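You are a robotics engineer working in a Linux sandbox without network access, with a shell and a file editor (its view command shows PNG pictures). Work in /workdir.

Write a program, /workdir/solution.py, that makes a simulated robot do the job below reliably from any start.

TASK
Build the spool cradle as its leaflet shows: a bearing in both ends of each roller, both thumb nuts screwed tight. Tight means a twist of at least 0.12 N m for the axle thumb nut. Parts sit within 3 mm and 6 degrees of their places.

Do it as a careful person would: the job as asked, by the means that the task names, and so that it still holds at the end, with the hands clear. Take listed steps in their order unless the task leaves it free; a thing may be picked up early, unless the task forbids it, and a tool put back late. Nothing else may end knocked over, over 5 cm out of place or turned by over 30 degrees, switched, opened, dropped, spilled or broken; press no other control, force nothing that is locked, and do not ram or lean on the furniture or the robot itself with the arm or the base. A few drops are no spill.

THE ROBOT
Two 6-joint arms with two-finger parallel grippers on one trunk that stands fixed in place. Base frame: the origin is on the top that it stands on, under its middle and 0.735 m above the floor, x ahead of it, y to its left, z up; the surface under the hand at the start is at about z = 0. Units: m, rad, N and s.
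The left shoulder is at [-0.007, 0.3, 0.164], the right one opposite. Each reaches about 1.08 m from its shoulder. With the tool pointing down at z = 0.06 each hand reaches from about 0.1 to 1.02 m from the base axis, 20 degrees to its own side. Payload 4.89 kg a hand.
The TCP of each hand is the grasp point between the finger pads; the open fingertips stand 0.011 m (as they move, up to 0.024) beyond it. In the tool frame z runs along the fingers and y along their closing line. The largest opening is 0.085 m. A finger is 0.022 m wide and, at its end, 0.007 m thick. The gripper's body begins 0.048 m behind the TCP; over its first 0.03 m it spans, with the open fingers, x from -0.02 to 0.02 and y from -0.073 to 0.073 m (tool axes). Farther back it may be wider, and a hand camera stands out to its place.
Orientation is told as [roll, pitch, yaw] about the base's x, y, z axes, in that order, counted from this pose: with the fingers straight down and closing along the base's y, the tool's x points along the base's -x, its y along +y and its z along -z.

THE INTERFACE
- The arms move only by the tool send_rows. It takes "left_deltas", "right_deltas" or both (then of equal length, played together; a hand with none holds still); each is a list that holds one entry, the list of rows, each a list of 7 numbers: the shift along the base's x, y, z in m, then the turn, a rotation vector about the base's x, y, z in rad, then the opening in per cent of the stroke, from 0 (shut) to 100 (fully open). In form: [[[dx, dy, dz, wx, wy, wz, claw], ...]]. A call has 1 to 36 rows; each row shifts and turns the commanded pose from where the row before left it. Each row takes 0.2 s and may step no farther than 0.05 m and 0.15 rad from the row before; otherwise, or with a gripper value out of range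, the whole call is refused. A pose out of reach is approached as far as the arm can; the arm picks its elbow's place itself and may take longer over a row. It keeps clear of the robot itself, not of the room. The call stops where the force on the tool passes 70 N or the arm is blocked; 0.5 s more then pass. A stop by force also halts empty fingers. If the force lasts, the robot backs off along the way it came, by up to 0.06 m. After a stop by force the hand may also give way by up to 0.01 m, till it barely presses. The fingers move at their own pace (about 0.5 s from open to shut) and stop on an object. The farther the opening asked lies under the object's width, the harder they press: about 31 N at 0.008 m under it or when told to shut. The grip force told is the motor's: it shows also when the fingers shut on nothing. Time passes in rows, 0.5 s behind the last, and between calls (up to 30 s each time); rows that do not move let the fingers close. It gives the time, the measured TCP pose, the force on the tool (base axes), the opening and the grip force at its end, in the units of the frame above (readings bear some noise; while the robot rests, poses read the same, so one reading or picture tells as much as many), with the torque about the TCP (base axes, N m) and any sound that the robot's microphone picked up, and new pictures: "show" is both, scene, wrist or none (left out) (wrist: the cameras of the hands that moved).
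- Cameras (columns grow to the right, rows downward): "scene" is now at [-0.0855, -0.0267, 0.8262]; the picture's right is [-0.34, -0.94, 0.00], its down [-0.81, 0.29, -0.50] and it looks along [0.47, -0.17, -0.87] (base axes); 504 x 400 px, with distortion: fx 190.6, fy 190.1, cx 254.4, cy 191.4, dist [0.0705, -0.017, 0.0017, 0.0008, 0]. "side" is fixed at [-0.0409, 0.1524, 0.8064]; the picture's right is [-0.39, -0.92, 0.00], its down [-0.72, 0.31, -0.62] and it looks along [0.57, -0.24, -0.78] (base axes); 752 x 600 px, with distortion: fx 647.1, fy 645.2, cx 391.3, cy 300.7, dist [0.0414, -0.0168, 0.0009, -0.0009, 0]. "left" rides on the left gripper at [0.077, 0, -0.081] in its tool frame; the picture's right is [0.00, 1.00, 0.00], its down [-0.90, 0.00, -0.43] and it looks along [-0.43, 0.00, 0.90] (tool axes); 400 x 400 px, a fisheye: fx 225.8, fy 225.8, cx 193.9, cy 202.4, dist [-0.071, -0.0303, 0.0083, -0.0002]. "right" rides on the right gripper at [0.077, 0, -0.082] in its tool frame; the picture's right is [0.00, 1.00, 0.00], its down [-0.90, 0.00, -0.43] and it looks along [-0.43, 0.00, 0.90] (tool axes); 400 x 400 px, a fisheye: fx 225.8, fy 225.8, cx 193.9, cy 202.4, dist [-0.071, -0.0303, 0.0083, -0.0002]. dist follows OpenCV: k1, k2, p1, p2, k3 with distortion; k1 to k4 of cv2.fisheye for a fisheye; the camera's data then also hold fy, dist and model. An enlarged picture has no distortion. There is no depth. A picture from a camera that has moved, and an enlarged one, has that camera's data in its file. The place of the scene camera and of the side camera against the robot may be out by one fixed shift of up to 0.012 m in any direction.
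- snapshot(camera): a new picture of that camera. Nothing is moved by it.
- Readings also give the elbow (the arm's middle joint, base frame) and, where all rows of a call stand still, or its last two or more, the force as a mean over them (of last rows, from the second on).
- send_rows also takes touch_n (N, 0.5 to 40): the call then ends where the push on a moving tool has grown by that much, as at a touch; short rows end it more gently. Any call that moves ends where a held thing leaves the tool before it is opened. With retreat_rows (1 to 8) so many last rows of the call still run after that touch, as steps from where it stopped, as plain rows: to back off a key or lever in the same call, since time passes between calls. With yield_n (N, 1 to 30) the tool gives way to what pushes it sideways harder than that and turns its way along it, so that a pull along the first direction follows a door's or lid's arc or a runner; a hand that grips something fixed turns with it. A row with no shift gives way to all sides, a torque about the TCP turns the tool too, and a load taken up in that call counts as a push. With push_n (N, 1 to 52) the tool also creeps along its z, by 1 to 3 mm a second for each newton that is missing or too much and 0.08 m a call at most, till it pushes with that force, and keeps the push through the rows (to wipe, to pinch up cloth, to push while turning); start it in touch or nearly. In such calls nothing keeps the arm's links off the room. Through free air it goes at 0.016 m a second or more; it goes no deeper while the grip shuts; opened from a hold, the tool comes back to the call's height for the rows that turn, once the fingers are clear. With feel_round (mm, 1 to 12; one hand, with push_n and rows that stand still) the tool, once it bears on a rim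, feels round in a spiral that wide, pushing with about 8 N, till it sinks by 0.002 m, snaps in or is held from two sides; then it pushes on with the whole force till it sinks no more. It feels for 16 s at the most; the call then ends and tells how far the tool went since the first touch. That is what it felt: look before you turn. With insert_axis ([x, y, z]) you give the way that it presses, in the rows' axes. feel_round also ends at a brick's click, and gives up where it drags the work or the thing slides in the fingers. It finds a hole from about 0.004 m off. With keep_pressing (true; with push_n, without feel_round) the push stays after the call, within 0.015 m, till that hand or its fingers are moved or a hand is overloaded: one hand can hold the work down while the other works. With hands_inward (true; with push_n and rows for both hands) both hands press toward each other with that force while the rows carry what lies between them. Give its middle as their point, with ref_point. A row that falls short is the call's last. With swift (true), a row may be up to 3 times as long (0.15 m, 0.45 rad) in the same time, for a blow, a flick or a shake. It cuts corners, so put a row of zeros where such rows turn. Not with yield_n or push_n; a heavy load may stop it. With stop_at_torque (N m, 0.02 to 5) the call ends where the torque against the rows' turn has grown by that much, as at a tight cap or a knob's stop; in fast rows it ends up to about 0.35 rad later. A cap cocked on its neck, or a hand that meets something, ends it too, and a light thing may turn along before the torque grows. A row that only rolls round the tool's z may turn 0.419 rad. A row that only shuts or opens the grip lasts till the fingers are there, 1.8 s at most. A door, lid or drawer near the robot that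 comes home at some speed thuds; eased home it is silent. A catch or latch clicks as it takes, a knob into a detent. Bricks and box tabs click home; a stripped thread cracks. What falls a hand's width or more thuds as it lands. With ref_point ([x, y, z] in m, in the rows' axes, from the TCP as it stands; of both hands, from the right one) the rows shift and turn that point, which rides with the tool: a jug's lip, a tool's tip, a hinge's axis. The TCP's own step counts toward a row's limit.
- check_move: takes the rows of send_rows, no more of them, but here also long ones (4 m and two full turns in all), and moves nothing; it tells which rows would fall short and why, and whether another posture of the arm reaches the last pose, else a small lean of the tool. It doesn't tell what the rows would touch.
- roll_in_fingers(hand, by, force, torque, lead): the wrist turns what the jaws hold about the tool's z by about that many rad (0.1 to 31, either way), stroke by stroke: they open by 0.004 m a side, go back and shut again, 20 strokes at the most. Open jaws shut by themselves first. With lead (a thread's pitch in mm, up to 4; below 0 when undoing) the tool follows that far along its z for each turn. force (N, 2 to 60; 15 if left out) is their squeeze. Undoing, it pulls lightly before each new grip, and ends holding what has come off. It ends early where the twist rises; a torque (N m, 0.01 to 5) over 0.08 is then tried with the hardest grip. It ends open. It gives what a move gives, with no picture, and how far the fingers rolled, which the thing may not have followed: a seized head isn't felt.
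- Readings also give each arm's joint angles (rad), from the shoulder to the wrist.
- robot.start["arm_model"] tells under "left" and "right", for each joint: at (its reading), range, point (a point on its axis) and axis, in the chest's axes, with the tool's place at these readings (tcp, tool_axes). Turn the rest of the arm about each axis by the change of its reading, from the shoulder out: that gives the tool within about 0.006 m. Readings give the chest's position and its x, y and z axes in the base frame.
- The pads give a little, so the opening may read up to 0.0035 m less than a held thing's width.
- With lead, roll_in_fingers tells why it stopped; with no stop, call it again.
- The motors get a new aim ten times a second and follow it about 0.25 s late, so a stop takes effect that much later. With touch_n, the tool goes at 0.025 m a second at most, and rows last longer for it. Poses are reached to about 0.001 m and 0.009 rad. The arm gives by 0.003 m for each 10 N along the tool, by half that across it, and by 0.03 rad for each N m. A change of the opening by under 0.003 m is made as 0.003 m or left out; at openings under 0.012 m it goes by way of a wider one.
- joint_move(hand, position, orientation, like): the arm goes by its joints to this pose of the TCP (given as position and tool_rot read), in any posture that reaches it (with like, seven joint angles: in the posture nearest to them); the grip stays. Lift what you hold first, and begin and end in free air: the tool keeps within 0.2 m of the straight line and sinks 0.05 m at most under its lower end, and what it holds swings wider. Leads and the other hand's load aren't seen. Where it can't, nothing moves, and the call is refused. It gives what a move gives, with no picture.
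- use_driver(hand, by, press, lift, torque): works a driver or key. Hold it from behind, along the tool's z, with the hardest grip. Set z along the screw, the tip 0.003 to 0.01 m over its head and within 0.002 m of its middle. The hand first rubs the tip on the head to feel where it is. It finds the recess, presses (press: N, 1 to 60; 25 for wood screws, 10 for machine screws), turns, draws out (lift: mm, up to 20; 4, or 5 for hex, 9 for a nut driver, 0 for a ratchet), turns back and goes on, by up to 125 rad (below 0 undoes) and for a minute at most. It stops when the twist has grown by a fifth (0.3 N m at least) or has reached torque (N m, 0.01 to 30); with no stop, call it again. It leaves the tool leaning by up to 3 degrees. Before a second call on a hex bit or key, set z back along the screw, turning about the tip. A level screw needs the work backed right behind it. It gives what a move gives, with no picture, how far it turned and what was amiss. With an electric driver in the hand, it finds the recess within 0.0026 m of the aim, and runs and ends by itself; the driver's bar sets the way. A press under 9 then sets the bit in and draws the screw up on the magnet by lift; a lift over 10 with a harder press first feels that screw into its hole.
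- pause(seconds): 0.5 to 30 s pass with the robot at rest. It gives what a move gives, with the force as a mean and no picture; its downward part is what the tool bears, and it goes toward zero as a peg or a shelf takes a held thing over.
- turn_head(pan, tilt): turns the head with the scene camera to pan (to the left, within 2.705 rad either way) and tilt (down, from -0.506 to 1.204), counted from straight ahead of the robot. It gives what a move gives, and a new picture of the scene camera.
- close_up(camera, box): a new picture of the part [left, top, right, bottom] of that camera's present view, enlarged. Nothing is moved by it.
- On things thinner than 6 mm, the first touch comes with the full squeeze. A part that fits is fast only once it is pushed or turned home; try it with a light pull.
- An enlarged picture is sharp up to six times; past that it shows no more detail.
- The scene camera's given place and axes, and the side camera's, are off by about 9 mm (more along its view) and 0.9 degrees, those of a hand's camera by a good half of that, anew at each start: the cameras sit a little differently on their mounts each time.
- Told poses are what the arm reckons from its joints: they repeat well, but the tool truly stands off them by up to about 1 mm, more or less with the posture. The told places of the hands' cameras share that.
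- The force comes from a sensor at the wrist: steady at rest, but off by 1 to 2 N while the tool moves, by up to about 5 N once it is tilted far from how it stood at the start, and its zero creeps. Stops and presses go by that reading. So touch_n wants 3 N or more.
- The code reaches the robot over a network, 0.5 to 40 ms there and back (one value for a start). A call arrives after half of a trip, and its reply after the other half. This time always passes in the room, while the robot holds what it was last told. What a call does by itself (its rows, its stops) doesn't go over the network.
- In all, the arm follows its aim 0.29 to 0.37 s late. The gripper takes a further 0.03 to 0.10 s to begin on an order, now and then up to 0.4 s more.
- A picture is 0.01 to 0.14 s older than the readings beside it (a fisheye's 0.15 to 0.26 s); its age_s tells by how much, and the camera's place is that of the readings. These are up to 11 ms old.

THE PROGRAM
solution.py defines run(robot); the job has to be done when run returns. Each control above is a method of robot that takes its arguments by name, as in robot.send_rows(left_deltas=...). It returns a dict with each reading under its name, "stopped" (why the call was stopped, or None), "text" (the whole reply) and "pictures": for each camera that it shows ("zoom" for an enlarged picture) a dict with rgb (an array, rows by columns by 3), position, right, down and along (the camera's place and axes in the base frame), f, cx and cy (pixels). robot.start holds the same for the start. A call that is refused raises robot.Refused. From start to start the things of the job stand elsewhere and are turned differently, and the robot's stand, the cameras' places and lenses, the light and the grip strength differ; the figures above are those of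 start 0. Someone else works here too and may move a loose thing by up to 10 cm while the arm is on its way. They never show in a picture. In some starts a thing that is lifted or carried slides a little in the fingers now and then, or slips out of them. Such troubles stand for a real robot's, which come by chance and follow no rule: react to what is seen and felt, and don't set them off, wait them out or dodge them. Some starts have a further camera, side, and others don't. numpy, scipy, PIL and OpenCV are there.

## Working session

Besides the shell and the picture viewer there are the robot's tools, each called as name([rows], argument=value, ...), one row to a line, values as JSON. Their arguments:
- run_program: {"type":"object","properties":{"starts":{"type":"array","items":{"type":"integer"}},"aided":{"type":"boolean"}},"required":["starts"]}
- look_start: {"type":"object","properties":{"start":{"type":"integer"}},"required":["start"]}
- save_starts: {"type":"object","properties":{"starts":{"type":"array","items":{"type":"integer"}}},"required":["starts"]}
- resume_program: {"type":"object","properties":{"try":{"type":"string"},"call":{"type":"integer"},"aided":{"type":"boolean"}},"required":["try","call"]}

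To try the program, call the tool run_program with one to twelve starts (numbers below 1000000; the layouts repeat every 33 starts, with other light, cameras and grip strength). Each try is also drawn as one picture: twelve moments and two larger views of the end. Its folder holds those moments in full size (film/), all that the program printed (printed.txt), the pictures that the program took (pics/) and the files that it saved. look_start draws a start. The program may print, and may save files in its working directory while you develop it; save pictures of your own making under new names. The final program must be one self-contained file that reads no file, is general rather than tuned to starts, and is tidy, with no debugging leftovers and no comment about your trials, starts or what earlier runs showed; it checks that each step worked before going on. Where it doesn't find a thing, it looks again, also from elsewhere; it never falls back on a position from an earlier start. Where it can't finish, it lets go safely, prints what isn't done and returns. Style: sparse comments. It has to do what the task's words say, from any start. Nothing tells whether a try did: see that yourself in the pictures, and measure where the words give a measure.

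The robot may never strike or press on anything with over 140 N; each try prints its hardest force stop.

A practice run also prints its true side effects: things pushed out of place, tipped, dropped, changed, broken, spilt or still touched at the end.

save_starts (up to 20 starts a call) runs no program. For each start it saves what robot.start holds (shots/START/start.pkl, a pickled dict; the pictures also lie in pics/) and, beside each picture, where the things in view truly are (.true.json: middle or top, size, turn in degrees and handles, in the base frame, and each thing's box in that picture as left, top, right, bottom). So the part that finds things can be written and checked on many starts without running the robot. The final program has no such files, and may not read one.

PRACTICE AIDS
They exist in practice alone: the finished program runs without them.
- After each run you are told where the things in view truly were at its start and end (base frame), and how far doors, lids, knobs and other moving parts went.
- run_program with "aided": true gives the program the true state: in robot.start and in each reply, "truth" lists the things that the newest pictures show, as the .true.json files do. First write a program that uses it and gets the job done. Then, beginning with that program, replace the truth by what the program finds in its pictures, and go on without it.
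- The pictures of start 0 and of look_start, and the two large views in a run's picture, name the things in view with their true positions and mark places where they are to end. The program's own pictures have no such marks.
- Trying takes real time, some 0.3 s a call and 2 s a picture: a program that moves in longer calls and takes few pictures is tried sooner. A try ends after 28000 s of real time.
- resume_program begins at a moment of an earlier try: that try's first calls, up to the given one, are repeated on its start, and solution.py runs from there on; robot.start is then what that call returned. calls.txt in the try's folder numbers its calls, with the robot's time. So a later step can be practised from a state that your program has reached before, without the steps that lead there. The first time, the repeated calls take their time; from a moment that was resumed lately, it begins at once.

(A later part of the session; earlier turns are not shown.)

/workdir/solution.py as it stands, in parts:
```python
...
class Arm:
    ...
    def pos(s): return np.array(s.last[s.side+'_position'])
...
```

```bash
cd /workdir; grep -v -E '^ t ' $(ls -d runs/*/ | tail -1)printed.txt | cut -c1-330 | sed -e 's/the force on the tool changed.*//' -e 's/ r \[[^]]*\]//' -e 's/ stop None//' | grep -v -E '^(down|  fix|\[)'
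```

```text
slide t 66.6 p [0.2843, -0.1931, 0.1354] cmd [ 0.2847 -0.1933  0.1354] F [-0.5, -0.3, -0.1] T [0.05, -0.08, 0.0] open 0.0221 g 28.7
slide t 68.0 p [0.2844, -0.1932, 0.1332] cmd [ 0.2847 -0.1933  0.1334] F [-0.6, -0.4, 0.1] T [0.05, -0.06, 0.0] open 0.0221 g 29.1
slide t 69.5 p [0.2848, -0.1932, 0.1318] cmd [ 0.2847 -0.1933  0.1314] F [0.7, -0.2, 1.7] T [-0.02, -0.03, 0.0] open 0.0221 g 28.7
slide t 70.9 p [0.2849, -0.1932, 0.1307] cmd [ 0.2847 -0.1933  0.1294] F [0.8, 0.1, 3.1] T [0.01, -0.01, 0.01] open 0.0221 g 29.0
slide t 72.4 p [0.285, -0.1934, 0.1299] cmd [ 0.2847 -0.1933  0.1274] F [-0.1, 0.6, 5.5] T [-0.02, -0.02, -0.01] open 0.0221 g 28.8
slide t 73.8 p [0.2852, -0.1934, 0.1292] cmd [ 0.2847 -0.1933  0.1254] F [-0.3, 0.9, 8.1] T [0.07, 0.03, 0.0] open 0.0221 g 28.5
slide t 75.3 p [0.2853, -0.1933, 0.1276] cmd [ 0.2847 -0.1933  0.1234] F [-1.3, -0.8, 10.4] T [0.04, -0.05, -0.01] open 0.0221 g 28.3
slide t 76.7 p [0.2851, -0.1935, 0.1271] cmd [ 0.2847 -0.1933  0.1214] F [0.7, 0.5, 12.5] T [0.07, -0.05, 0.01] open 0.0221 g 29.1
slide t 78.2 p [0.2851, -0.1937, 0.1248] cmd [ 0.2847 -0.1933  0.1194] F [-0.9, 1.5, 13.2] T [0.1, -0.01, 0.0] open 0.0221 g 29.4
slide t 79.6 p [0.2849, -0.1935, 0.1234] cmd [ 0.2847 -0.1933  0.1174] F [0.3, -0.8, 12.3] T [0.01, -0.03, 0.0] open 0.0221 g 28.4
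slide t 81.0 p [0.2851, -0.1936, 0.1208] cmd [ 0.2847 -0.1933  0.1154] F [0.8, -1.1, 12.1] T [0.02, 0.01, -0.01] open 0.0221 g 28.8
slide t 82.5 p [0.2851, -0.1936, 0.1205] cmd [ 0.2847 -0.1933  0.1134] F [0.0, -0.1, 17.1] T [0.07, -0.01, 0.01] open 0.0221 g 28.3
slide t 83.9 p [0.2848, -0.1934, 0.1163] cmd [ 0.2847 -0.1933  0.1114] F [0.5, -1.4, 12.1] T [0.01, -0.07, 0.0] open 0.0221 g 28.6
slide t 85.4 p [0.2851, -0.1933, 0.1144] cmd [ 0.2847 -0.1933  0.1094] F [0.7, -1.7, 12.1] T [0.01, -0.03, -0.02] open 0.0221 g 28.5
slide t 86.8 p [0.2851, -0.1934, 0.1127] cmd [ 0.2847 -0.1933  0.1074] F [-0.8, 1.5, 13.0] T [0.06, -0.02, 0.01] open 0.0221 g 28.1
slide t 88.3 p [0.2852, -0.1933, 0.11] cmd [ 0.2847 -0.1933  0.1054] F [-0.2, 0.8, 12.3] T [0.07, 0.06, 0.0] open 0.0221 g 28.0
slide t 89.7 p [0.285, -0.1934, 0.1082] cmd [ 0.2847 -0.1933  0.1034] F [0.2, -1.0, 12.3] T [-0.01, -0.04, 0.0] open 0.0221 g 28.2
slide t 91.2 p [0.2853, -0.1934, 0.103] cmd [ 0.2847 -0.1933  0.0974] F [0.3, -0.9, 12.3] T [-0.01, -0.06, 0.0] open 0.0221 g 28.5
slide t 92.6 p [0.285, -0.1934, 0.0972] cmd [ 0.2847 -0.1933  0.0914] F [0.1, -0.6, 12.3] T [-0.01, -0.03, 0.0] open 0.0221 g 28.0
slide t 94.0 p [0.285, -0.1934, 0.0909] cmd [ 0.2847 -0.1933  0.0854] F [0.3, -1.1, 12.3] T [0.06, -0.01, 0.0] open 0.0221 g 28.1
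slide t 95.5 p [0.2848, -0.1932, 0.0844] cmd [ 0.2847 -0.1933  0.0794] F [0.4, -1.2, 12.5] T [0.04, 0.0, -0.02] open 0.0221 g 28.1
slide t 96.9 p [0.2851, -0.1932, 0.0785] cmd [ 0.2847 -0.1933  0.0734] F [0.5, -1.4, 12.6] T [0.07, 0.01, 0.0] open 0.0221 g 28.0
slide t 98.4 p [0.2851, -0.1936, 0.0727] cmd [ 0.2847 -0.1933  0.0674] F [0.4, -1.0, 12.0] T [0.0, -0.03, -0.03] open 0.0221 g 28.1
   TRUTH [('frame', [0.33, -0.198, 0.055], 0), ('bearing', [0.285, -0.194, 0.055], 0), ('bar', [0.349, -0.188, 0.054], 0), ('bar', [0.321, -0.179, 0.054], 0)] [162.0]
relax t 99.7 p [0.2849, -0.1929, 0.0725] cmd [ 0.2847 -0.1933  0.0724] F [0.2, 0.4, 0.9] T [-0.01, 0.0, -0.02] open 0.0221 g 28.1
release t 101.1 p [0.2849, -0.1929, 0.0725] cmd [ 0.2847 -0.1933  0.0724] F [-0.1, -0.1, 0.5] T [0.01, -0.01, 0.0] open 0.0308 g 0.1
   TRUTH [('frame', [0.33, -0.197, 0.055], 0), ('bearing', [0.285, -0.193, 0.055], 0), ('bar', [0.349, -0.188, 0.054], 0), ('bar', [0.321, -0.179, 0.054], 0)] [162.0]
leant t 104.1 p [0.2794, -0.1908, 0.0887] cmd [ 0.2796 -0.1915  0.0892] F [-1.0, -0.5, -2.7] T [0.01, -0.27, 0.06] open 0.0129 g 0.0
touch t 105.5 p [0.2792, -0.1908, 0.0845] cmd [ 0.2796 -0.1915  0.0552] F [-1.3, -0.5, -1.6] T [0.0, -0.33, 0.07] open 0.0129 g 0.0 stop stopped in row 4 (left hand): 
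slide t 106.9 p [0.2792, -0.1909, 0.0842] cmd [ 0.2792 -0.1908  0.0805] F [-1.9, 1.2, 5.7] T [0.0, -0.36, 0.07] open 0.0129 g 0.3
slide t 108.4 p [0.2789, -0.1912, 0.0824] cmd [ 0.2792 -0.1908  0.0765] F [-1.9, 2.5, 10.8] T [0.06, -0.35, 0.08] open 0.0131 g 0.7
slide t 109.8 p [0.2789, -0.1913, 0.0796] cmd [ 0.2792 -0.1908  0.0725] F [-1.9, 2.6, 12.2] T [0.06, -0.31, 0.08] open 0.0131 g 0.5
slide t 111.3 p [0.279, -0.1914, 0.0758] cmd [ 0.2792 -0.1908  0.0685] F [-1.9, 2.7, 12.0] T [0.01, -0.36, 0.06] open 0.0131 g 1.0
slide t 112.7 p [0.2791, -0.1912, 0.0716] cmd [ 0.2792 -0.1908  0.0645] F [-1.8, 2.7, 12.6] T [0.05, -0.28, 0.05] open 0.0131 g 1.4
slide t 114.2 p [0.2791, -0.1916, 0.067] cmd [ 0.2792 -0.1908  0.0605] F [-2.0, 3.1, 12.3] T [0.02, -0.34, 0.08] open 0.0131 g 1.6
slide t 115.6 p [0.2792, -0.1917, 0.0636] cmd [ 0.2792 -0.1908  0.0565] F [-1.8, 2.5, 11.6] T [0.03, -0.35, 0.07] open 0.0131 g 1.7
slide t 117.0 p [0.2793, -0.1916, 0.0594] cmd [ 0.2792 -0.1908  0.0525] F [-2.5, 0.4, 11.8] T [0.0, -0.33, 0.07] open 0.0131 g 1.6
slide t 118.5 p [0.2792, -0.1917, 0.0551] cmd [ 0.2792 -0.1908  0.0485] F [-2.7, 0.6, 12.2] T [-0.02, -0.29, 0.05] open 0.0131 g 1.7
slide t 119.9 p [0.2792, -0.1917, 0.0507] cmd [ 0.2792 -0.1908  0.0445] F [-2.5, 0.5, 11.5] T [-0.05, -0.34, 0.04] open 0.0131 g 1.5
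slide t 121.4 p [0.2795, -0.1916, 0.0475] cmd [ 0.2792 -0.1908  0.0405] F [-2.5, 0.8, 11.8] T [-0.07, -0.32, 0.03] open 0.0131 g 1.2
slide t 122.8 p [0.2796, -0.1916, 0.0433] cmd [ 0.2792 -0.1908  0.0365] F [-2.5, 0.3, 11.5] T [0.06, -0.3, 0.09] open 0.0131 g 1.5
slide t 124.3 p [0.2796, -0.1917, 0.0429] cmd [ 0.2792 -0.1908  0.0325] F [-3.2, 2.2, 19.9] T [0.08, -0.33, 0.07] open 0.0131 g 1.4
slide t 125.7 p [0.28, -0.192, 0.043] cmd [ 0.2792 -0.1908  0.0285] F [-2.9, 3.0, 28.2] T [0.14, -0.36, 0.1] open 0.0136 g 2.2
slide t 127.2 p [0.2799, -0.1922, 0.0429] cmd [ 0.2792 -0.1908  0.0245] F [-2.0, 3.2, 35.1] T [0.18, -0.48, 0.12] open 0.0136 g 1.7
up t 128.1 p [0.2791, -0.1912, 0.0436] cmd [ 0.2792 -0.1908  0.0445] F [-1.3, -0.5, -2.7] T [0.01, -0.31, 0.07] open 0.0129 g 0.1
   TRUTH [('frame', [0.331, -0.198, 0.055], 0), ('bearing', [0.286, -0.194, 0.015], 0), ('bar', [0.35, -0.189, 0.054], 0), ('bar', [0.321, -0.18, 0.054], 0)] [162.0]
grip t 141.0 p [0.6777, -0.0306, 0.0325] cmd [ 0.6776 -0.0298  0.0326] F [-0.3, -0.4, 0.5] T [0.06, -0.03, 0.0] open 0.0221 g 28.0
lift t 142.9 p [0.6777, -0.0306, 0.0628] cmd [ 0.6776 -0.0298  0.0626] F [0.2, -0.1, -0.5] T [0.01, 0.03, -0.02] open 0.0221 g 28.0
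slide t 151.5 p [0.3675, -0.2202, 0.1328] cmd [ 0.3681 -0.2206  0.1326] F [-0.4, -0.3, 0.4] T [0.04, -0.05, -0.02] open 0.0221 g 28.6
slide t 152.9 p [0.3675, -0.2205, 0.1318] cmd [ 0.3681 -0.2206  0.1286] F [-1.0, 0.5, 6.4] T [0.03, -0.02, -0.01] open 0.0221 g 27.9
slide t 154.4 p [0.3675, -0.2205, 0.13] cmd [ 0.3681 -0.2206  0.1246] F [-1.9, 1.3, 10.8] T [0.06, -0.05, -0.02] open 0.0221 g 27.1
slide t 155.8 p [0.368, -0.2213, 0.127] cmd [ 0.3681 -0.2206  0.1206] F [-0.9, 0.7, 13.0] T [0.12, -0.02, 0.02] open 0.0221 g 27.7
slide t 157.3 p [0.3682, -0.2211, 0.1249] cmd [ 0.3681 -0.2206  0.1166] F [-1.1, -0.6, 16.2] T [-0.01, -0.05, -0.01] open 0.0216 g 27.3
slide t 158.7 p [0.3681, -0.2212, 0.121] cmd [ 0.3681 -0.2206  0.1126] F [-0.8, -0.9, 17.0] T [0.03, 0.0, 0.03] open 0.0216 g 26.6
slide t 160.2 p [0.3681, -0.2212, 0.1171] cmd [ 0.3681 -0.2206  0.1086] F [-0.5, -0.8, 16.8] T [0.04, 0.04, 0.02] open 0.0216 g 27.3
slide t 161.6 p [0.3685, -0.2211, 0.1127] cmd [ 0.3681 -0.2206  0.1046] F [-0.4, -0.5, 16.3] T [0.04, 0.07, 0.02] open 0.0216 g 26.6
slide t 163.1 p [0.3686, -0.2213, 0.1065] cmd [ 0.3681 -0.2206  0.0986] F [-0.4, -0.8, 15.7] T [0.02, 0.06, 0.03] open 0.0212 g 25.4
slide t 164.5 p [0.3683, -0.2207, 0.0988] cmd [ 0.3681 -0.2206  0.0926] F [-0.9, -0.5, 11.8] T [0.07, 0.0, 0.01] open 0.0212 g 23.8
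slide t 165.9 p [0.368, -0.2212, 0.0919] cmd [ 0.3681 -0.2206  0.0866] F [0.4, 1.4, 10.9] T [0.03, 0.02, 0.01] open 0.0221 g 22.3
slide t 168.0 p [0.3678, -0.2198, 0.0824] cmd [ 0.3681 -0.2206  0.0806] F [-0.1, 0.8, 3.6] T [0.05, 0.02, 0.0] open 0.0156 g 16.3
slide t 169.5 p [0.3678, -0.2206, 0.0812] cmd [ 0.3681 -0.2206  0.0746] F [-2.8, 3.4, 14.6] T [0.01, -0.11, 0.0] open 0.0152 g 15.8
slide t 171.6 p [0.3678, -0.2216, 0.0775] cmd [ 0.3681 -0.2206  0.0686] F [-1.5, 1.1, 19.6] T [-0.07, -0.08, 0.01] open 0.0131 g 17.0
   TRUTH [('frame', [0.333, -0.2, 0.055], 0), ('bearing', [0.367, -0.22, 0.108], 70), ('bearing', [0.288, -0.196, 0.015], 0), ('bar', [0.352, -0.19, 0.054], 0), ('bar', [0.323, -0.181, 0.054], 0)] [162.0]
relax t 173.0 p [0.3678, -0.2214, 0.0774] cmd [ 0.3681 -0.2206  0.0736] F [-0.1, -2.2, 9.0] T [0.0, -0.16, -0.01] open 0.0131 g 16.3
release t 174.8 p [0.3678, -0.2213, 0.0774] cmd [ 0.3681 -0.2206  0.0736] F [-0.1, -0.3, 0.2] T [0.05, 0.0, 0.0] open 0.0299 g 0.0
   TRUTH [('frame', [0.332, -0.2, 0.055], 0), ('bearing', [0.288, -0.196, 0.015], 0), ('bar', [0.352, -0.19, 0.054], 0), ('bar', [0.323, -0.181, 0.054], 0)] [162.0]
leant t 177.7 p [0.3727, -0.2219, 0.0895] cmd [ 0.373  -0.2222  0.0892] F [0.4, -1.9, 1.5] T [0.14, -0.06, -0.18] open 0.0129 g 0.0
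touch t 180.8 p [0.3726, -0.2221, 0.055] cmd [ 0.373  -0.2222  0.0552] F [0.0, -1.2, 2.0] T [0.07, -0.15, -0.12] open 0.0129 g 0.0
slide t 182.3 p [0.3728, -0.222, 0.0512] cmd [ 0.373  -0.2222  0.0512] F [-0.3, -1.2, 2.2] T [0.05, -0.19, -0.13] open 0.0129 g 0.0
slide t 183.7 p [0.3728, -0.2221, 0.0479] cmd [ 0.373  -0.2222  0.0472] F [-0.1, -1.3, 2.1] T [0.07, -0.18, -0.14] open 0.0129 g 0.1
slide t 185.2 p [0.3727, -0.222, 0.0434] cmd [ 0.373  -0.2222  0.0432] F [0.2, -1.0, 2.3] T [0.02, -0.14, -0.1] open 0.0129 g 0.0
slide t 186.6 p [0.3727, -0.2221, 0.0395] cmd [ 0.373  -0.2222  0.0392] F [0.1, -1.0, 2.1] T [0.02, -0.14, -0.11] open 0.0129 g 0.1
slide t 188.1 p [0.3726, -0.2221, 0.0356] cmd [ 0.373  -0.2222  0.0352] F [0.2, -1.3, 1.7] T [0.06, -0.1, -0.14] open 0.0129 g 0.1
slide t 189.5 p [0.3731, -0.2223, 0.0335] cmd [ 0.373  -0.2222  0.0312] F [-0.4, -0.9, 6.1] T [0.09, -0.06, -0.15] open 0.0131 g 0.5
slide t 190.9 p [0.3731, -0.2223, 0.0334] cmd [ 0.373  -0.2222  0.0272] F [-2.7, 1.5, 16.9] T [0.22, 0.03, -0.17] open 0.0131 g 0.4
up t 191.8 p [0.3728, -0.2222, 0.0476] cmd [ 0.373  -0.2222  0.0472] F [0.0, -1.0, 1.2] T [0.07, -0.08, -0.13] open 0.0129 g 0.1
   TRUTH [('frame', [0.333, -0.2, 0.055], 0), ('bearing', [0.288, -0.196, 0.015], 0), ('bar', [0.352, -0.19, 0.054], 0), ('bar', [0.323, -0.181, 0.054], 0)] [162.0]
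```

```bash
cd /workdir; cat > /tmp/r.py <<'EOF'
import re,numpy as np
np.set_printoptions(precision=2,suppress=True)
from scipy.spatial.transform import Rotation as Rot
P=[];C=[];Y=[]
for l in open('runs/005_start0/printed.txt'):
    m=re.search(r'p \[(.*?)\] cmd \[(.*?)\] r \[(.*?)\]',l)
    P.append([float(v) for v in m[1].split(',')]);C.append([float(v) for v in m[2].split()]);Y.append(round(float(m[3].split(',')[2]),1))
P=np.array(P);C=np.array(C)
prev=np.array([0.4733,0.035,0.2923]);acc=prev.copy();y0=0
for p,c,y in list(zip(P,C,Y))[:34]:
    y=-3.2 if y==3.1 else y
    d=c-prev;n=max(1,int(np.ceil(np.linalg.norm(d)/.04)),int(np.ceil(abs(y-y0)/.14)))
    acc=acc+np.round(d/n,4)*n;prev=c;y0=y
    print(n,(p-c)*1e3,(acc-c)*1e3)
EOF
python3 /tmp/r.py
```

```text
3 [ 0.1 -0.6  0.6] [ 0.1 -0.1  0. ]
6 [ 0.  -0.5  0.5] [-0.1 -0.4 -0.2]
6 [-0.4 -0.4  0.2] [-0.3 -0.5 -0.2]
6 [ 0.8 -0.2  0.1] [-0.1 -0.6 -0.2]
6 [ 0.6 -0.9 -0.4] [ 0.2 -0.9 -0.2]
6 [ 1.  -0.8 -0.1] [ 0.2 -0.9 -0.2]
6 [ 0.  -1.4 -0.1] [ 0.  -1.  -0.2]
3 [-0.1 -1.2 -0.1] [ 0.  -1.1 -0.1]
12 [ 0.2 -1.6 -0.1] [ 0.2 -1.7 -0.1]
12 [ 0.1 -1.4  0.5] [-0.1 -1.7 -0.1]
6 [-0.2 -1.5 -0.3] [ 0.  -1.6 -0.1]
6 [ 0.2 -1.8  0. ] [-0.1 -1.7 -0.1]
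6 [ 0.5 -1.5 -0.1] [ 0.  -1.8 -0.1]
6 [ 0.6 -1.6 -0.3] [ 0.2 -1.7 -0.1]
6 [ 0.6 -2.4 -0.2] [ 0.4 -1.8 -0.1]
6 [ 1.  -1.7  0.3] [ 0.4 -1.7 -0.1]
6 [ 0.4 -1.6 -0.3] [ 0.6 -1.9  0.1]
12 [ 0.9 -1.8  0.2] [ 0.9 -2.2  0.1]
6 [ 0.7 -1.8 -0.1] [ 0.7 -2.1  0.1]
7 [ 1.1 -1.7  0.4] [ 1.  -1.9  0. ]
12 [ 1.1 -1.8  0.2] [ 1.  -1.9  0. ]
3 [ 0.5 -1.6  0.4] [ 0.9 -1.8  0. ]
12 [ 1.2 -1.9 -0.3] [ 0.9 -1.8  0. ]
2 [ 1.5 -2.2  0.3] [ 0.9 -1.8  0. ]
4 [ 0.8 -2.1  0.4] [ 0.7 -1.6  0.2]
12 [ 0.5 -1.4  0.1] [ 0.4 -1.6  0.2]
3 [-0.1 -1.6  0.3] [ 0.5 -1.6  0.2]
12 [ 0.7 -2.2 -0.1] [ 0.8 -1.6  0.2]
2 [ 0.9 -1.7  0.2] [ 0.8 -1.6  0.2]
6 [ 1.2 -2.   0.2] [ 0.9 -1.7  0.2]
6 [ 1.3 -1.9  0.4] [ 1.1 -1.6  0.2]
6 [ 1.6 -1.9  0.7] [ 1.3 -1.7  0.2]
8 [ 1.4 -1.8  0.1] [ 1.  -1.8  0.2]
12 [ 1.5 -1.8  0.2] [ 1.  -1.8  0.2]
```

```bash
cd /workdir; cat > dev/p0_head.py <<'EOF'
"""Builds the spool cradle with the left hand, guided by its camera and by touch."""
import cv2
import numpy as np
from scipy.ndimage import gaussian_filter1d
from scipy.optimize import least_squares
from scipy.spatial.transform import Rotation as Rot

UP = np.array([0.0, 0.0, 1.0])


class Trouble(Exception):
    """A step that did not work and cannot be mended."""


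def spin(angle):
    return Rot.from_rotvec(angle * UP)


def wrap(angle):
    return (angle + np.pi) % (2 * np.pi) - np.pi


def heading(angle):
    return np.array([np.cos(angle), np.sin(angle), 0.0])


def flat(vector):
    return np.array([vector[0], vector[1], 0.0])


def at_height(point, z):
    return np.array([point[0], point[1], z])


def swing_twist(rot):
    """Splits a rotation into a lean (level rotation vector) after a turn about the vertical."""
    q = rot.as_quat()
    yaw = wrap(2 * np.arctan2(q[2], q[3]))
    return (rot * spin(-yaw)).as_rotvec(), yaw


EOF
cat > dev/p1_hand.py <<'EOF'
# ---------------------------------------------------------------- the hand

STROKE = 0.085


def tip_length(opening):
    """How far the fingertips stand beyond the TCP."""
    return float(np.interp(opening, [0.0, 0.022, 0.029, 0.038, 0.056, 0.07, 0.085],
                           [0.0237, 0.0237, 0.0233, 0.0223, 0.019, 0.0155, 0.0107]))


class Hand:
    """One arm. Its own axes are the base's at yaw 0: z up the fingers, the camera towards -x."""

    def __init__(self, robot, side):
        self.robot, self.side = robot, side
        self.read(robot.start)
        self.claw = min(self.opening, STROKE)
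        self.accept()

    def read(self, reply):
        side = self.side
        self.reply = reply
        self.pos = np.array(reply[side + "_position"], float)
        self.rot = Rot.from_euler("xyz", reply[side + "_tool_rot"])
        self.force = np.array(reply[side + "_ft_force"], float)
        self.torque = np.array(reply[side + "_wrist_torque"], float)
        self.opening = reply[side + "_opening"]
        self.squeeze = reply[side + "_gripper_force"]
        self.joints = reply[side + "_joint angles"]
        self.stopped = reply["stopped"]

    def accept(self):
        """Takes the measured pose as the commanded one."""
        self.aim, self.aim_rot = self.pos.copy(), self.rot

    @property
    def yaw(self):
        """The commanded yaw, counted on the branch that the wrist is wound to."""
        wound = self.joints[6] - self.joints[0] if self.side == "left" else self.joints[0] - self.joints[6]
        return wound + wrap(swing_twist(self.aim_rot)[1] - wound)

    def move(self, pos=None, yaw=None, lean=None, opening=None, step=0.04, rest=0, pivot=None, **options):
        """Goes straight to a pose; pos is that of the pivot (hand axes), else of the TCP."""
        pivot = np.zeros(3) if pivot is None else pivot
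        pos0, yaw0, lean0 = self.aim + self.aim_rot.apply(pivot), self.yaw, swing_twist(self.aim_rot)[0]
        shift = np.zeros(3) if pos is None else pos - pos0
        turn = 0.0 if yaw is None else yaw - yaw0
        tilt = np.zeros(3) if lean is None else lean - lean0
        if opening is not None:
            self.claw = float(np.clip(opening, 0.0, STROKE))
        count = int(max(1, np.ceil(np.linalg.norm(shift) / step),
                        np.ceil((abs(turn) + np.linalg.norm(tilt)) / 0.13)))
        shares = [k / count for k in range(1, count + 1)] + [1.0] * rest
        for first in range(0, len(shares), 36):
            began, rows = self.aim, []
            for share in shares[first:first + 36]:
                rot = Rot.from_rotvec(lean0 + share * tilt) * spin(yaw0 + share * turn)
                # The robot rounds its rows; rounding here keeps the commanded pose known.
                d = np.round(pos0 + share * shift - rot.apply(pivot) - self.aim, 4)
                w = np.round((rot * self.aim_rot.inv()).as_rotvec(), 3)
                self.aim, self.aim_rot = self.aim + d, Rot.from_rotvec(w) * self.aim_rot
                rows.append([*map(float, d), *map(float, w), 100 * self.claw / STROKE])
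            self.read(self.robot.send_rows(**{self.side + "_deltas": [rows]}, **options))
            if self.stopped:
                way = self.aim - began
                if "touch_n" in options and way.any() and not turn and not tilt.any():
                    self.aim = self.aim + way * (way @ (self.pos - self.aim)) / (way @ way)
                else:
                    self.accept()
                return False
        return True

    def settle(self, pos, yaw=None, lean=None, pivot=None, within=0.0003, tries=5):
        """Goes to a pose in free air and trims away what the joints' friction leaves."""
        pivot = np.zeros(3) if pivot is None else pivot
        self.move(pos, yaw, lean, pivot=pivot, rest=2)
        rot, yaw, lean = self.aim_rot, self.yaw, swing_twist(self.aim_rot)[0]
        for _ in range(tries):
            miss = self.pos + self.rot.apply(pivot) - pos
            askew = (self.rot * rot.inv()).as_rotvec()
            if np.hypot(*miss[:2]) < within and abs(miss[2]) < 0.001 and np.linalg.norm(askew) < 0.008:
                break
            if np.linalg.norm(self.pos - self.aim) > 0.001 or np.linalg.norm(askew) > 0.008:
                self.accept()
                self.move(pos, yaw, lean, pivot=pivot, rest=2)
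            else:
                self.move(self.aim - 0.6 * miss, rest=2)
        return np.linalg.norm(self.pos + self.rot.apply(pivot) - pos) < 0.002


EOF
cat > dev/e6.py <<'EOF'
import pickle
np.set_printoptions(precision=4, suppress=True, linewidth=160)
def fproj(pic, X):
    d = np.atleast_2d(X) - pic['position']
    x, y, z = d @ pic['right'], d @ pic['down'], d @ pic['along']
    r = np.hypot(x, y); th = np.arctan2(r, z); k = pic['dist']
    td = th*(1+k[0]*th**2+k[1]*th**4+k[2]*th**6+k[3]*th**8)
    return np.c_[pic['cx']+pic['f']*td*x/r, pic['cy']+pic['f']*td*y/r]
def run(robot):
    L, R = Hand(robot, 'left'), Hand(robot, 'right')
    T = {}
    def note(r):
        for t in r.get('truth', []):
            T[(t['name'], tuple(t['centre']))] = t
    note(robot.start)
    R.move(at_height(R.pos, 0.42)); R.move(np.array([0.62, -0.42, 0.42]))
    print('right', R.pos, R.joints)
    D = []
    fish = robot.start['pictures']['left']
    def zoom(name, X, rad):
        pic = dict(fish); A = L.rot*Rot.from_euler('xyz', robot.start['left_tool_rot']).inv()
        pic['position'] = L.pos + A.apply(fish['position']-robot.start['left_position'])
        for k in ('right', 'down', 'along'): pic[k] = A.apply(fish[k])
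        X = np.array(X, float)
        uv = fproj(pic, X + rad*np.array([[1,0,0],[-1,0,0],[0,1,0],[0,-1,0]]) @ L.rot.as_matrix().T)
        box = np.clip(np.r_[uv.min(0), uv.max(0)], 0, 400)
        r = robot.close_up(camera='left', box=[float(b) for b in box]); note(r)
        D.append((name, X, r['pictures']['zoom'], L.pos, L.rot.as_rotvec()))
    for x in (0.58, 0.28):
        L.move(np.array([x, -0.11, 0.25]), -np.pi/2, np.zeros(3), rest=3, show='wrist'); note(L.reply)
        D.append(('fish', None, L.reply['pictures']['left'], L.pos, L.rot.as_rotvec()))
        zoom('survey', [x, -0.07, 0], 0.2)
    get = lambda n: [np.array(t['centre']) for (m, _), t in T.items() if n in m]
    c = flat(get('cheek')[0])
    for yaw, z, back in ((-np.pi/2, 0.16, 0.077), (-np.pi, 0.16, 0.0), (-np.pi, 0.27, 0.077), (-np.pi/2, 0.27, -0.03), (0, 0.27, 0.077), (0, 0.16, 0.02)):
        L.move(c + z*UP + back*heading(yaw), yaw, rest=3); zoom('cheek', c, 0.085)
    for name, rad, z in (('frame', 0.085, 0.01), ('spacer', 0.025, 0.005), ('nut', 0.035, 0.01), ('roller', 0.05, 0.045), ('rack', 0.095, 0.01)):
        P = get(name) if name != 'rack' else [np.mean(get('sealed'), 0)*0.64 + np.mean(get('brace'), 0)*0.36]
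        for c in P:
            c = flat(c)
            ok = L.move(c + 0.16*UP, -np.pi/2, rest=3)
            print(name, c, ok, L.pos - L.aim, L.stopped, L.joints, [l for l in L.reply['text'].split('\n') if not l.startswith(('left','right','chest','head','time'))])
            if np.linalg.norm(L.pos - L.aim) > 0.002: L.accept()
            zoom(name, c + z*UP, rad)
            if name == 'rack':
                zoom('bearing', get('sealed')[0], 0.025); zoom('bar', at_height(get('brace')[0], 0.09), 0.025)
    pickle.dump((D, list(T.values())), open('data.pkl', 'wb'))
EOF
cat dev/p0_head.py dev/p1_hand.py dev/e6.py > solution.py
```

```text
(no output)
```

run_program(starts=[1,2,3,4,5,6,7,8,9,10,11,33], aided=true)

```text
start 1: the program ran to its end; ended at 56 s after 44 calls; force stops 0; side effects: none; picture: runs/009_start1/film.png
truly, at the start (base frame, m): cradle frame middle [0.456, -0.16, 0.055], turned -135.0 degrees; sealed roller bearing middle [0.656, 0.012, 0.015], turned 168.0 degrees; sealed roller bearing middle [0.615, 0.021, 0.015], turned 168.0 degrees; sealed roller bearing middle [0.647, -0.029, 0.015], turned 168.0 degrees; sealed roller bearing middle [0.606, -0.02, 0.015], turned 168.0 degrees; flanged roller middle [0.333, -0.108, 0.036], turned -117.0 degrees; axle spacer middle [0.567, -0.17, 0.004], turned -30.0 degrees; brace bar middle [0.635, -0.083, 0.051], turned 168.0 degrees; flanged roller middle [0.312, -0.028, 0.036], turned 169.0 degrees; axle spacer middle [0.167, -0.181, 0.004], turned 98.0 degrees; brace bar middle [0.594, -0.075, 0.051], turned 168.0 degrees; cradle cheek middle [0.436, -0.027, 0.004], turned -173.0 degrees; axle thumb nut middle [0.179, -0.058, 0.007], turned 76.0 degrees; axle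 thumb nut middle [0.253, -0.206, 0.007], turned 168.0 degrees; spool cradle leaflet middle [0.404, -0.403, 0.133], turned 164.0 degrees; bearing rack middle [0.625, -0.031, 0.011], turned 168.0 degrees
truly, at the end (base frame, m): cradle frame middle [0.456, -0.16, 0.055], turned -135.0 degrees; sealed roller bearing middle [0.656, 0.012, 0.015], turned 168.0 degrees; sealed roller bearing middle [0.615, 0.021, 0.015], turned 168.0 degrees; sealed roller bearing middle [0.647, -0.029, 0.015], turned 168.0 degrees; sealed roller bearing middle [0.606, -0.02, 0.015], turned 168.0 degrees; flanged roller middle [0.333, -0.108, 0.036], turned -117.0 degrees; axle spacer middle [0.567, -0.17, 0.004], turned -30.0 degrees; brace bar middle [0.635, -0.083, 0.051], turned 168.0 degrees; flanged roller middle [0.312, -0.028, 0.036], turned 169.0 degrees; axle spacer middle [0.167, -0.181, 0.004], turned 98.0 degrees; brace bar middle [0.594, -0.075, 0.051], turned 168.0 degrees; cradle cheek middle [0.436, -0.027, 0.004], turned -173.0 degrees; axle thumb nut middle [0.179, -0.058, 0.007], turned 76.0 degrees; axle thumb nut middle [0.253, -0.206, 0.007], turned 168.0 degrees; bearing rack middle [0.625, -0.031, 0.011], turned 168.0 degrees; bed probe middle [0.826, -0.005, 0.01], turned -180.0 degrees
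right [ 0.6203 -0.4201  0.4198] [-0.243, 0.14, 0.0, 1.232, 1.374, 1.571, -0.241]
frame [ 0.456 -0.16   0.   ] True [ 0.0001 -0.0005 -0.0001] None [0.78, 0.541, 0.0, 1.358, 1.899, 1.571, -0.791] []
spacer [ 0.567 -0.17   0.   ] True [-0.0006  0.0001 -0.0005] None [0.688, 0.726, 0.0, 1.051, 1.777, 1.571, -0.881] []
spacer [ 0.167 -0.181  0.   ] True [0.0072 0.0007 0.0003] None [1.162, 0.335, 0.0, 1.665, 2.002, 1.573, -0.407] []
nut [ 0.179 -0.058  0.   ] True [ 0.0005 -0.0004 -0.0005] None [1.051, 0.07, 0.0, 1.997, 2.066, 1.569, -0.518] []
nut [ 0.253 -0.206  0.   ] True [ 0.0005 -0.0002 -0.0006] None [1.065, 0.433, 0.0, 1.525, 1.958, 1.569, -0.504] []
roller [0.656 0.012 0.   ] True [ 0.0003 -0.0006 -0.0002] None [0.414, 0.588, 0.0, 1.281, 1.869, 1.571, -1.155] []
roller [0.615 0.021 0.   ] True [-0.0001 -0.0005 -0.0002] None [0.426, 0.497, 0.0, 1.428, 1.923, 1.571, -1.143] []
roller [ 0.647 -0.029  0.   ] True [ 0.0003 -0.0008 -0.0002] None [0.471, 0.63, 0.0, 1.213, 1.841, 1.571, -1.098] []
roller [ 0.606 -0.02   0.   ] True [ 0.0005 -0.0005 -0.0004] None [0.487, 0.539, 0.0, 1.361, 1.901, 1.571, -1.082] []
roller [ 0.333 -0.108  0.   ] True [ 0.0006 -0.0002  0.0001] None [0.866, 0.3, 0.0, 1.714, 2.012, 1.569, -0.703] []
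roller [ 0.312 -0.028  0.   ] True [ 0.0004 -0.0003 -0.0006] None [0.794, 0.12, 0.0, 1.941, 2.059, 1.571, -0.775] []
rack [ 0.6251 -0.031   0.    ] True [ 0.0004  0.0001 -0.0005] None [0.487, 0.59, 0.0, 1.279, 1.869, 1.571, -1.082] []

start 2: the program ran to its end; ended at 55 s after 44 calls; force stops 0; side effects: none; picture: runs/009_start2/film.png
truly, at the start (base frame, m): cradle frame middle [0.449, -0.113, 0.055], turned 10.0 degrees; sealed roller bearing middle [0.633, -0.066, 0.015], turned 162.0 degrees; sealed roller bearing middle [0.593, -0.053, 0.015], turned 162.0 degrees; sealed roller bearing middle [0.62, -0.106, 0.015], turned 162.0 degrees; sealed roller bearing middle [0.58, -0.093, 0.015], turned 162.0 degrees; flanged roller middle [0.174, -0.041, 0.036], turned 10.0 degrees; axle spacer middle [0.529, 0.042, 0.004], turned -58.0 degrees; brace bar middle [0.603, -0.159, 0.051], turned 162.0 degrees; flanged roller middle [0.309, -0.113, 0.036], turned -123.0 degrees; axle spacer middle [0.306, -0.182, 0.004], turned -169.0 degrees; brace bar middle [0.563, -0.147, 0.051], turned 162.0 degrees; cradle cheek middle [0.422, 0.009, 0.004], turned -73.0 degrees; axle thumb nut middle [0.318, -0.025, 0.007], turned -89.0 degrees; axle thumb nut middle [0.339, 0.025, 0.007], turned -11.0 degrees; spool cradle leaflet middle [0.522, -0.384, 0.133], turned -164.0 degrees; square fan middle [0.85, -0.245, 0.005], turned 175.0 degrees
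truly, at the end (base frame, m): cradle frame middle [0.449, -0.113, 0.055], turned 10.0 degrees; sealed roller bearing middle [0.633, -0.066, 0.015], turned 162.0 degrees; sealed roller bearing middle [0.593, -0.053, 0.015], turned 162.0 degrees; sealed roller bearing middle [0.62, -0.106, 0.015], turned 162.0 degrees; sealed roller bearing middle [0.58, -0.093, 0.015], turned 162.0 degrees; flanged roller middle [0.174, -0.041, 0.036], turned 10.0 degrees; axle spacer middle [0.529, 0.042, 0.004], turned -58.0 degrees; brace bar middle [0.603, -0.159, 0.051], turned 162.0 degrees; flanged roller middle [0.309, -0.113, 0.036], turned -123.0 degrees; axle spacer middle [0.306, -0.182, 0.004], turned -169.0 degrees; brace bar middle [0.563, -0.147, 0.051], turned 162.0 degrees; cradle cheek middle [0.422, 0.009, 0.004], turned -73.0 degrees; axle thumb nut middle [0.318, -0.025, 0.007], turned -89.0 degrees; axle thumb nut middle [0.339, 0.025, 0.007], turned -11.0 degrees; bearing rack middle [0.598, -0.106, 0.011], turned 162.0 degrees; bed probe middle [0.826, -0.005, 0.01], turned -180.0 degrees
right [ 0.6199 -0.4197  0.42  ] [-0.241, 0.14, 0.0, 1.234, 1.374, 1.573, -0.239]
frame [ 0.449 -0.113  0.   ] True [ 0.0003 -0.0002  0.0001] None [0.735, 0.445, 0.0, 1.504, 1.944, 1.569, -0.834] []
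spacer [0.529 0.042 0.   ] True [0.0004 0.0003 0.    ] None [0.454, 0.318, 0.0, 1.686, 2.0, 1.571, -1.115] []
spacer [ 0.306 -0.182  0.   ] True [-0.0004  0.0001 -0.0002] None [0.974, 0.422, 0.0, 1.541, 1.963, 1.569, -0.593] []
nut [ 0.318 -0.025  0.   ] True [-0.0007 -0.0002 -0.0005] None [0.782, 0.119, 0.0, 1.941, 2.059, 1.569, -0.787] []
nut [0.339 0.025 0.   ] True [-0.0001 -0.0002 -0.0002] None [0.675, 0.047, 0.0, 2.019, 2.066, 1.569, -0.894] []
roller [ 0.633 -0.066  0.   ] True [ 0.0001 -0.     -0.0003] None [0.524, 0.658, 0.0, 1.166, 1.824, 1.569, -1.045] []
roller [ 0.593 -0.053  0.   ] True [-0.0002  0.0003  0.0001] None [0.536, 0.564, 0.0, 1.321, 1.883, 1.569, -1.033] []
roller [ 0.62  -0.106  0.   ] True [-0.0004 -0.0003 -0.0006] None [0.579, 0.702, 0.0, 1.093, 1.794, 1.569, -0.99] []
roller [ 0.58  -0.093  0.   ] True [-0.0001 -0.0001  0.0003] None [0.593, 0.606, 0.0, 1.251, 1.857, 1.569, -0.976] []
roller [ 0.174 -0.041  0.   ] True [-0.      0.0004 -0.0001] None [1.04, 0.024, 0.0, 2.044, 2.068, 1.569, -0.529] []
roller [ 0.309 -0.113  0.   ] True [ 0.0003  0.0001 -0.0001] None [0.902, 0.284, 0.0, 1.735, 2.019, 1.569, -0.667] []
rack [ 0.598 -0.106  0.   ] True [-0.      0.0002  0.0003] None [0.593, 0.66, 0.0, 1.162, 1.82, 1.569, -0.974] []

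start 3: the program ran to its end; ended at 57 s after 44 calls; force stops 0; side effects: none; picture: runs/009_start3/film.png
truly, at the start (base frame, m): cradle frame middle [0.48, -0.164, 0.055], turned -20.0 degrees; sealed roller bearing middle [0.678, 0.017, 0.015], turned 164.0 degrees; sealed roller bearing middle [0.637, 0.029, 0.015], turned 164.0 degrees; sealed roller bearing middle [0.666, -0.023, 0.015], turned 164.0 degrees; sealed roller bearing middle [0.625, -0.012, 0.015], turned 164.0 degrees; flanged roller middle [0.274, 0.006, 0.036], turned 23.0 degrees; axle spacer middle [0.271, -0.099, 0.004], turned 144.0 degrees; brace bar middle [0.65, -0.077, 0.051], turned 164.0 degrees; flanged roller middle [0.291, -0.2, 0.036], turned -150.0 degrees; axle spacer middle [0.349, -0.114, 0.004], turned 60.0 degrees; brace bar middle [0.61, -0.065, 0.051], turned 164.0 degrees; cradle cheek middle [0.482, 0.008, 0.004], turned 1.0 degrees; axle thumb nut middle [0.415, -0.074, 0.007], turned 85.0 degrees; axle thumb nut middle [0.159, 0.006, 0.007], turned 30.0 degrees; spool cradle leaflet middle [0.498, -0.403, 0.133], turned 172.0 degrees; bearing rack middle [0.644, -0.024, 0.011], turned 164.0 degrees
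truly, at the end (base frame, m): cradle frame middle [0.48, -0.164, 0.055], turned -20.0 degrees; sealed roller bearing middle [0.678, 0.017, 0.015], turned 164.0 degrees; sealed roller bearing middle [0.637, 0.029, 0.015], turned 164.0 degrees; sealed roller bearing middle [0.666, -0.023, 0.015], turned 164.0 degrees; sealed roller bearing middle [0.625, -0.012, 0.015], turned 164.0 degrees; flanged roller middle [0.274, 0.006, 0.036], turned 23.0 degrees; axle spacer middle [0.271, -0.099, 0.004], turned 144.0 degrees; brace bar middle [0.65, -0.077, 0.051], turned 164.0 degrees; flanged roller middle [0.291, -0.2, 0.036], turned -150.0 degrees; axle spacer middle [0.349, -0.114, 0.004], turned 60.0 degrees; brace bar middle [0.61, -0.065, 0.051], turned 164.0 degrees; cradle cheek middle [0.482, 0.008, 0.004], turned 1.0 degrees; axle thumb nut middle [0.415, -0.074, 0.007], turned 85.0 degrees; axle thumb nut middle [0.159, 0.006, 0.007], turned 30.0 degrees; bearing rack middle [0.644, -0.024, 0.011], turned 164.0 degrees; bed probe middle [0.826, -0.005, 0.01], turned -180.0 degrees
right [ 0.6198 -0.4201  0.42  ] [-0.241, 0.14, 0.0, 1.23, 1.372, 1.571, -0.243]
frame [ 0.48  -0.164  0.   ] True [-0.0003 -0.0001  0.0002] None [0.761, 0.579, 0.0, 1.293, 1.873, 1.571, -0.81] []
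spacer [ 0.271 -0.099  0.   ] True [-0.0005  0.0003 -0.    ] None [0.942, 0.222, 0.0, 1.817, 2.039, 1.571, -0.627] []
spacer [ 0.349 -0.114  0.   ] True [-0.0001  0.0001  0.0002] None [0.852, 0.326, 0.0, 1.677, 2.002, 1.571, -0.717] []
nut [ 0.415 -0.074  0.   ] True [-0.0002 -0.0003  0.0002] None [0.726, 0.33, 0.0, 1.672, 2.0, 1.571, -0.843] []
nut [0.159 0.006 0.   ] True [-0.     -0.0004 -0.0001] None [1.016, -0.098, 0.0, 2.161, 2.063, 1.571, -0.553] []
roller [0.678 0.017 0.   ] True [-0.0002  0.0001  0.0003] None [0.396, 0.627, 0.0, 1.218, 1.84, 1.571, -1.175] []
roller [0.637 0.029 0.   ] True [-0.0001 -0.0005 -0.0001] None [0.403, 0.531, 0.0, 1.374, 1.899, 1.571, -1.166] []
roller [ 0.666 -0.023  0.   ] True [-0.0004  0.0001  0.0004] None [0.452, 0.656, 0.0, 1.166, 1.819, 1.571, -1.117] []
roller [ 0.625 -0.012  0.   ] True [-0.0001  0.0006  0.0002] None [0.463, 0.562, 0.0, 1.323, 1.881, 1.571, -1.107] []
roller [0.274 0.006 0.   ] True [-0.0001  0.     -0.    ] None [0.803, 0.005, 0.0, 2.063, 2.066, 1.571, -0.766] []
roller [ 0.291 -0.2    0.   ] True [-0.0002 -0.0001  0.0001] None [1.011, 0.447, 0.0, 1.503, 1.95, 1.571, -0.559] []
rack [ 0.6438 -0.0238  0.    ] True [ 0.0004  0.0003 -0.    ] None [0.466, 0.616, 0.0, 1.237, 1.848, 1.571, -1.103] []

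start 4: the program ran to its end; ended at 59 s after 44 calls; force stops 0; side effects: none; picture: runs/009_start4/film.png
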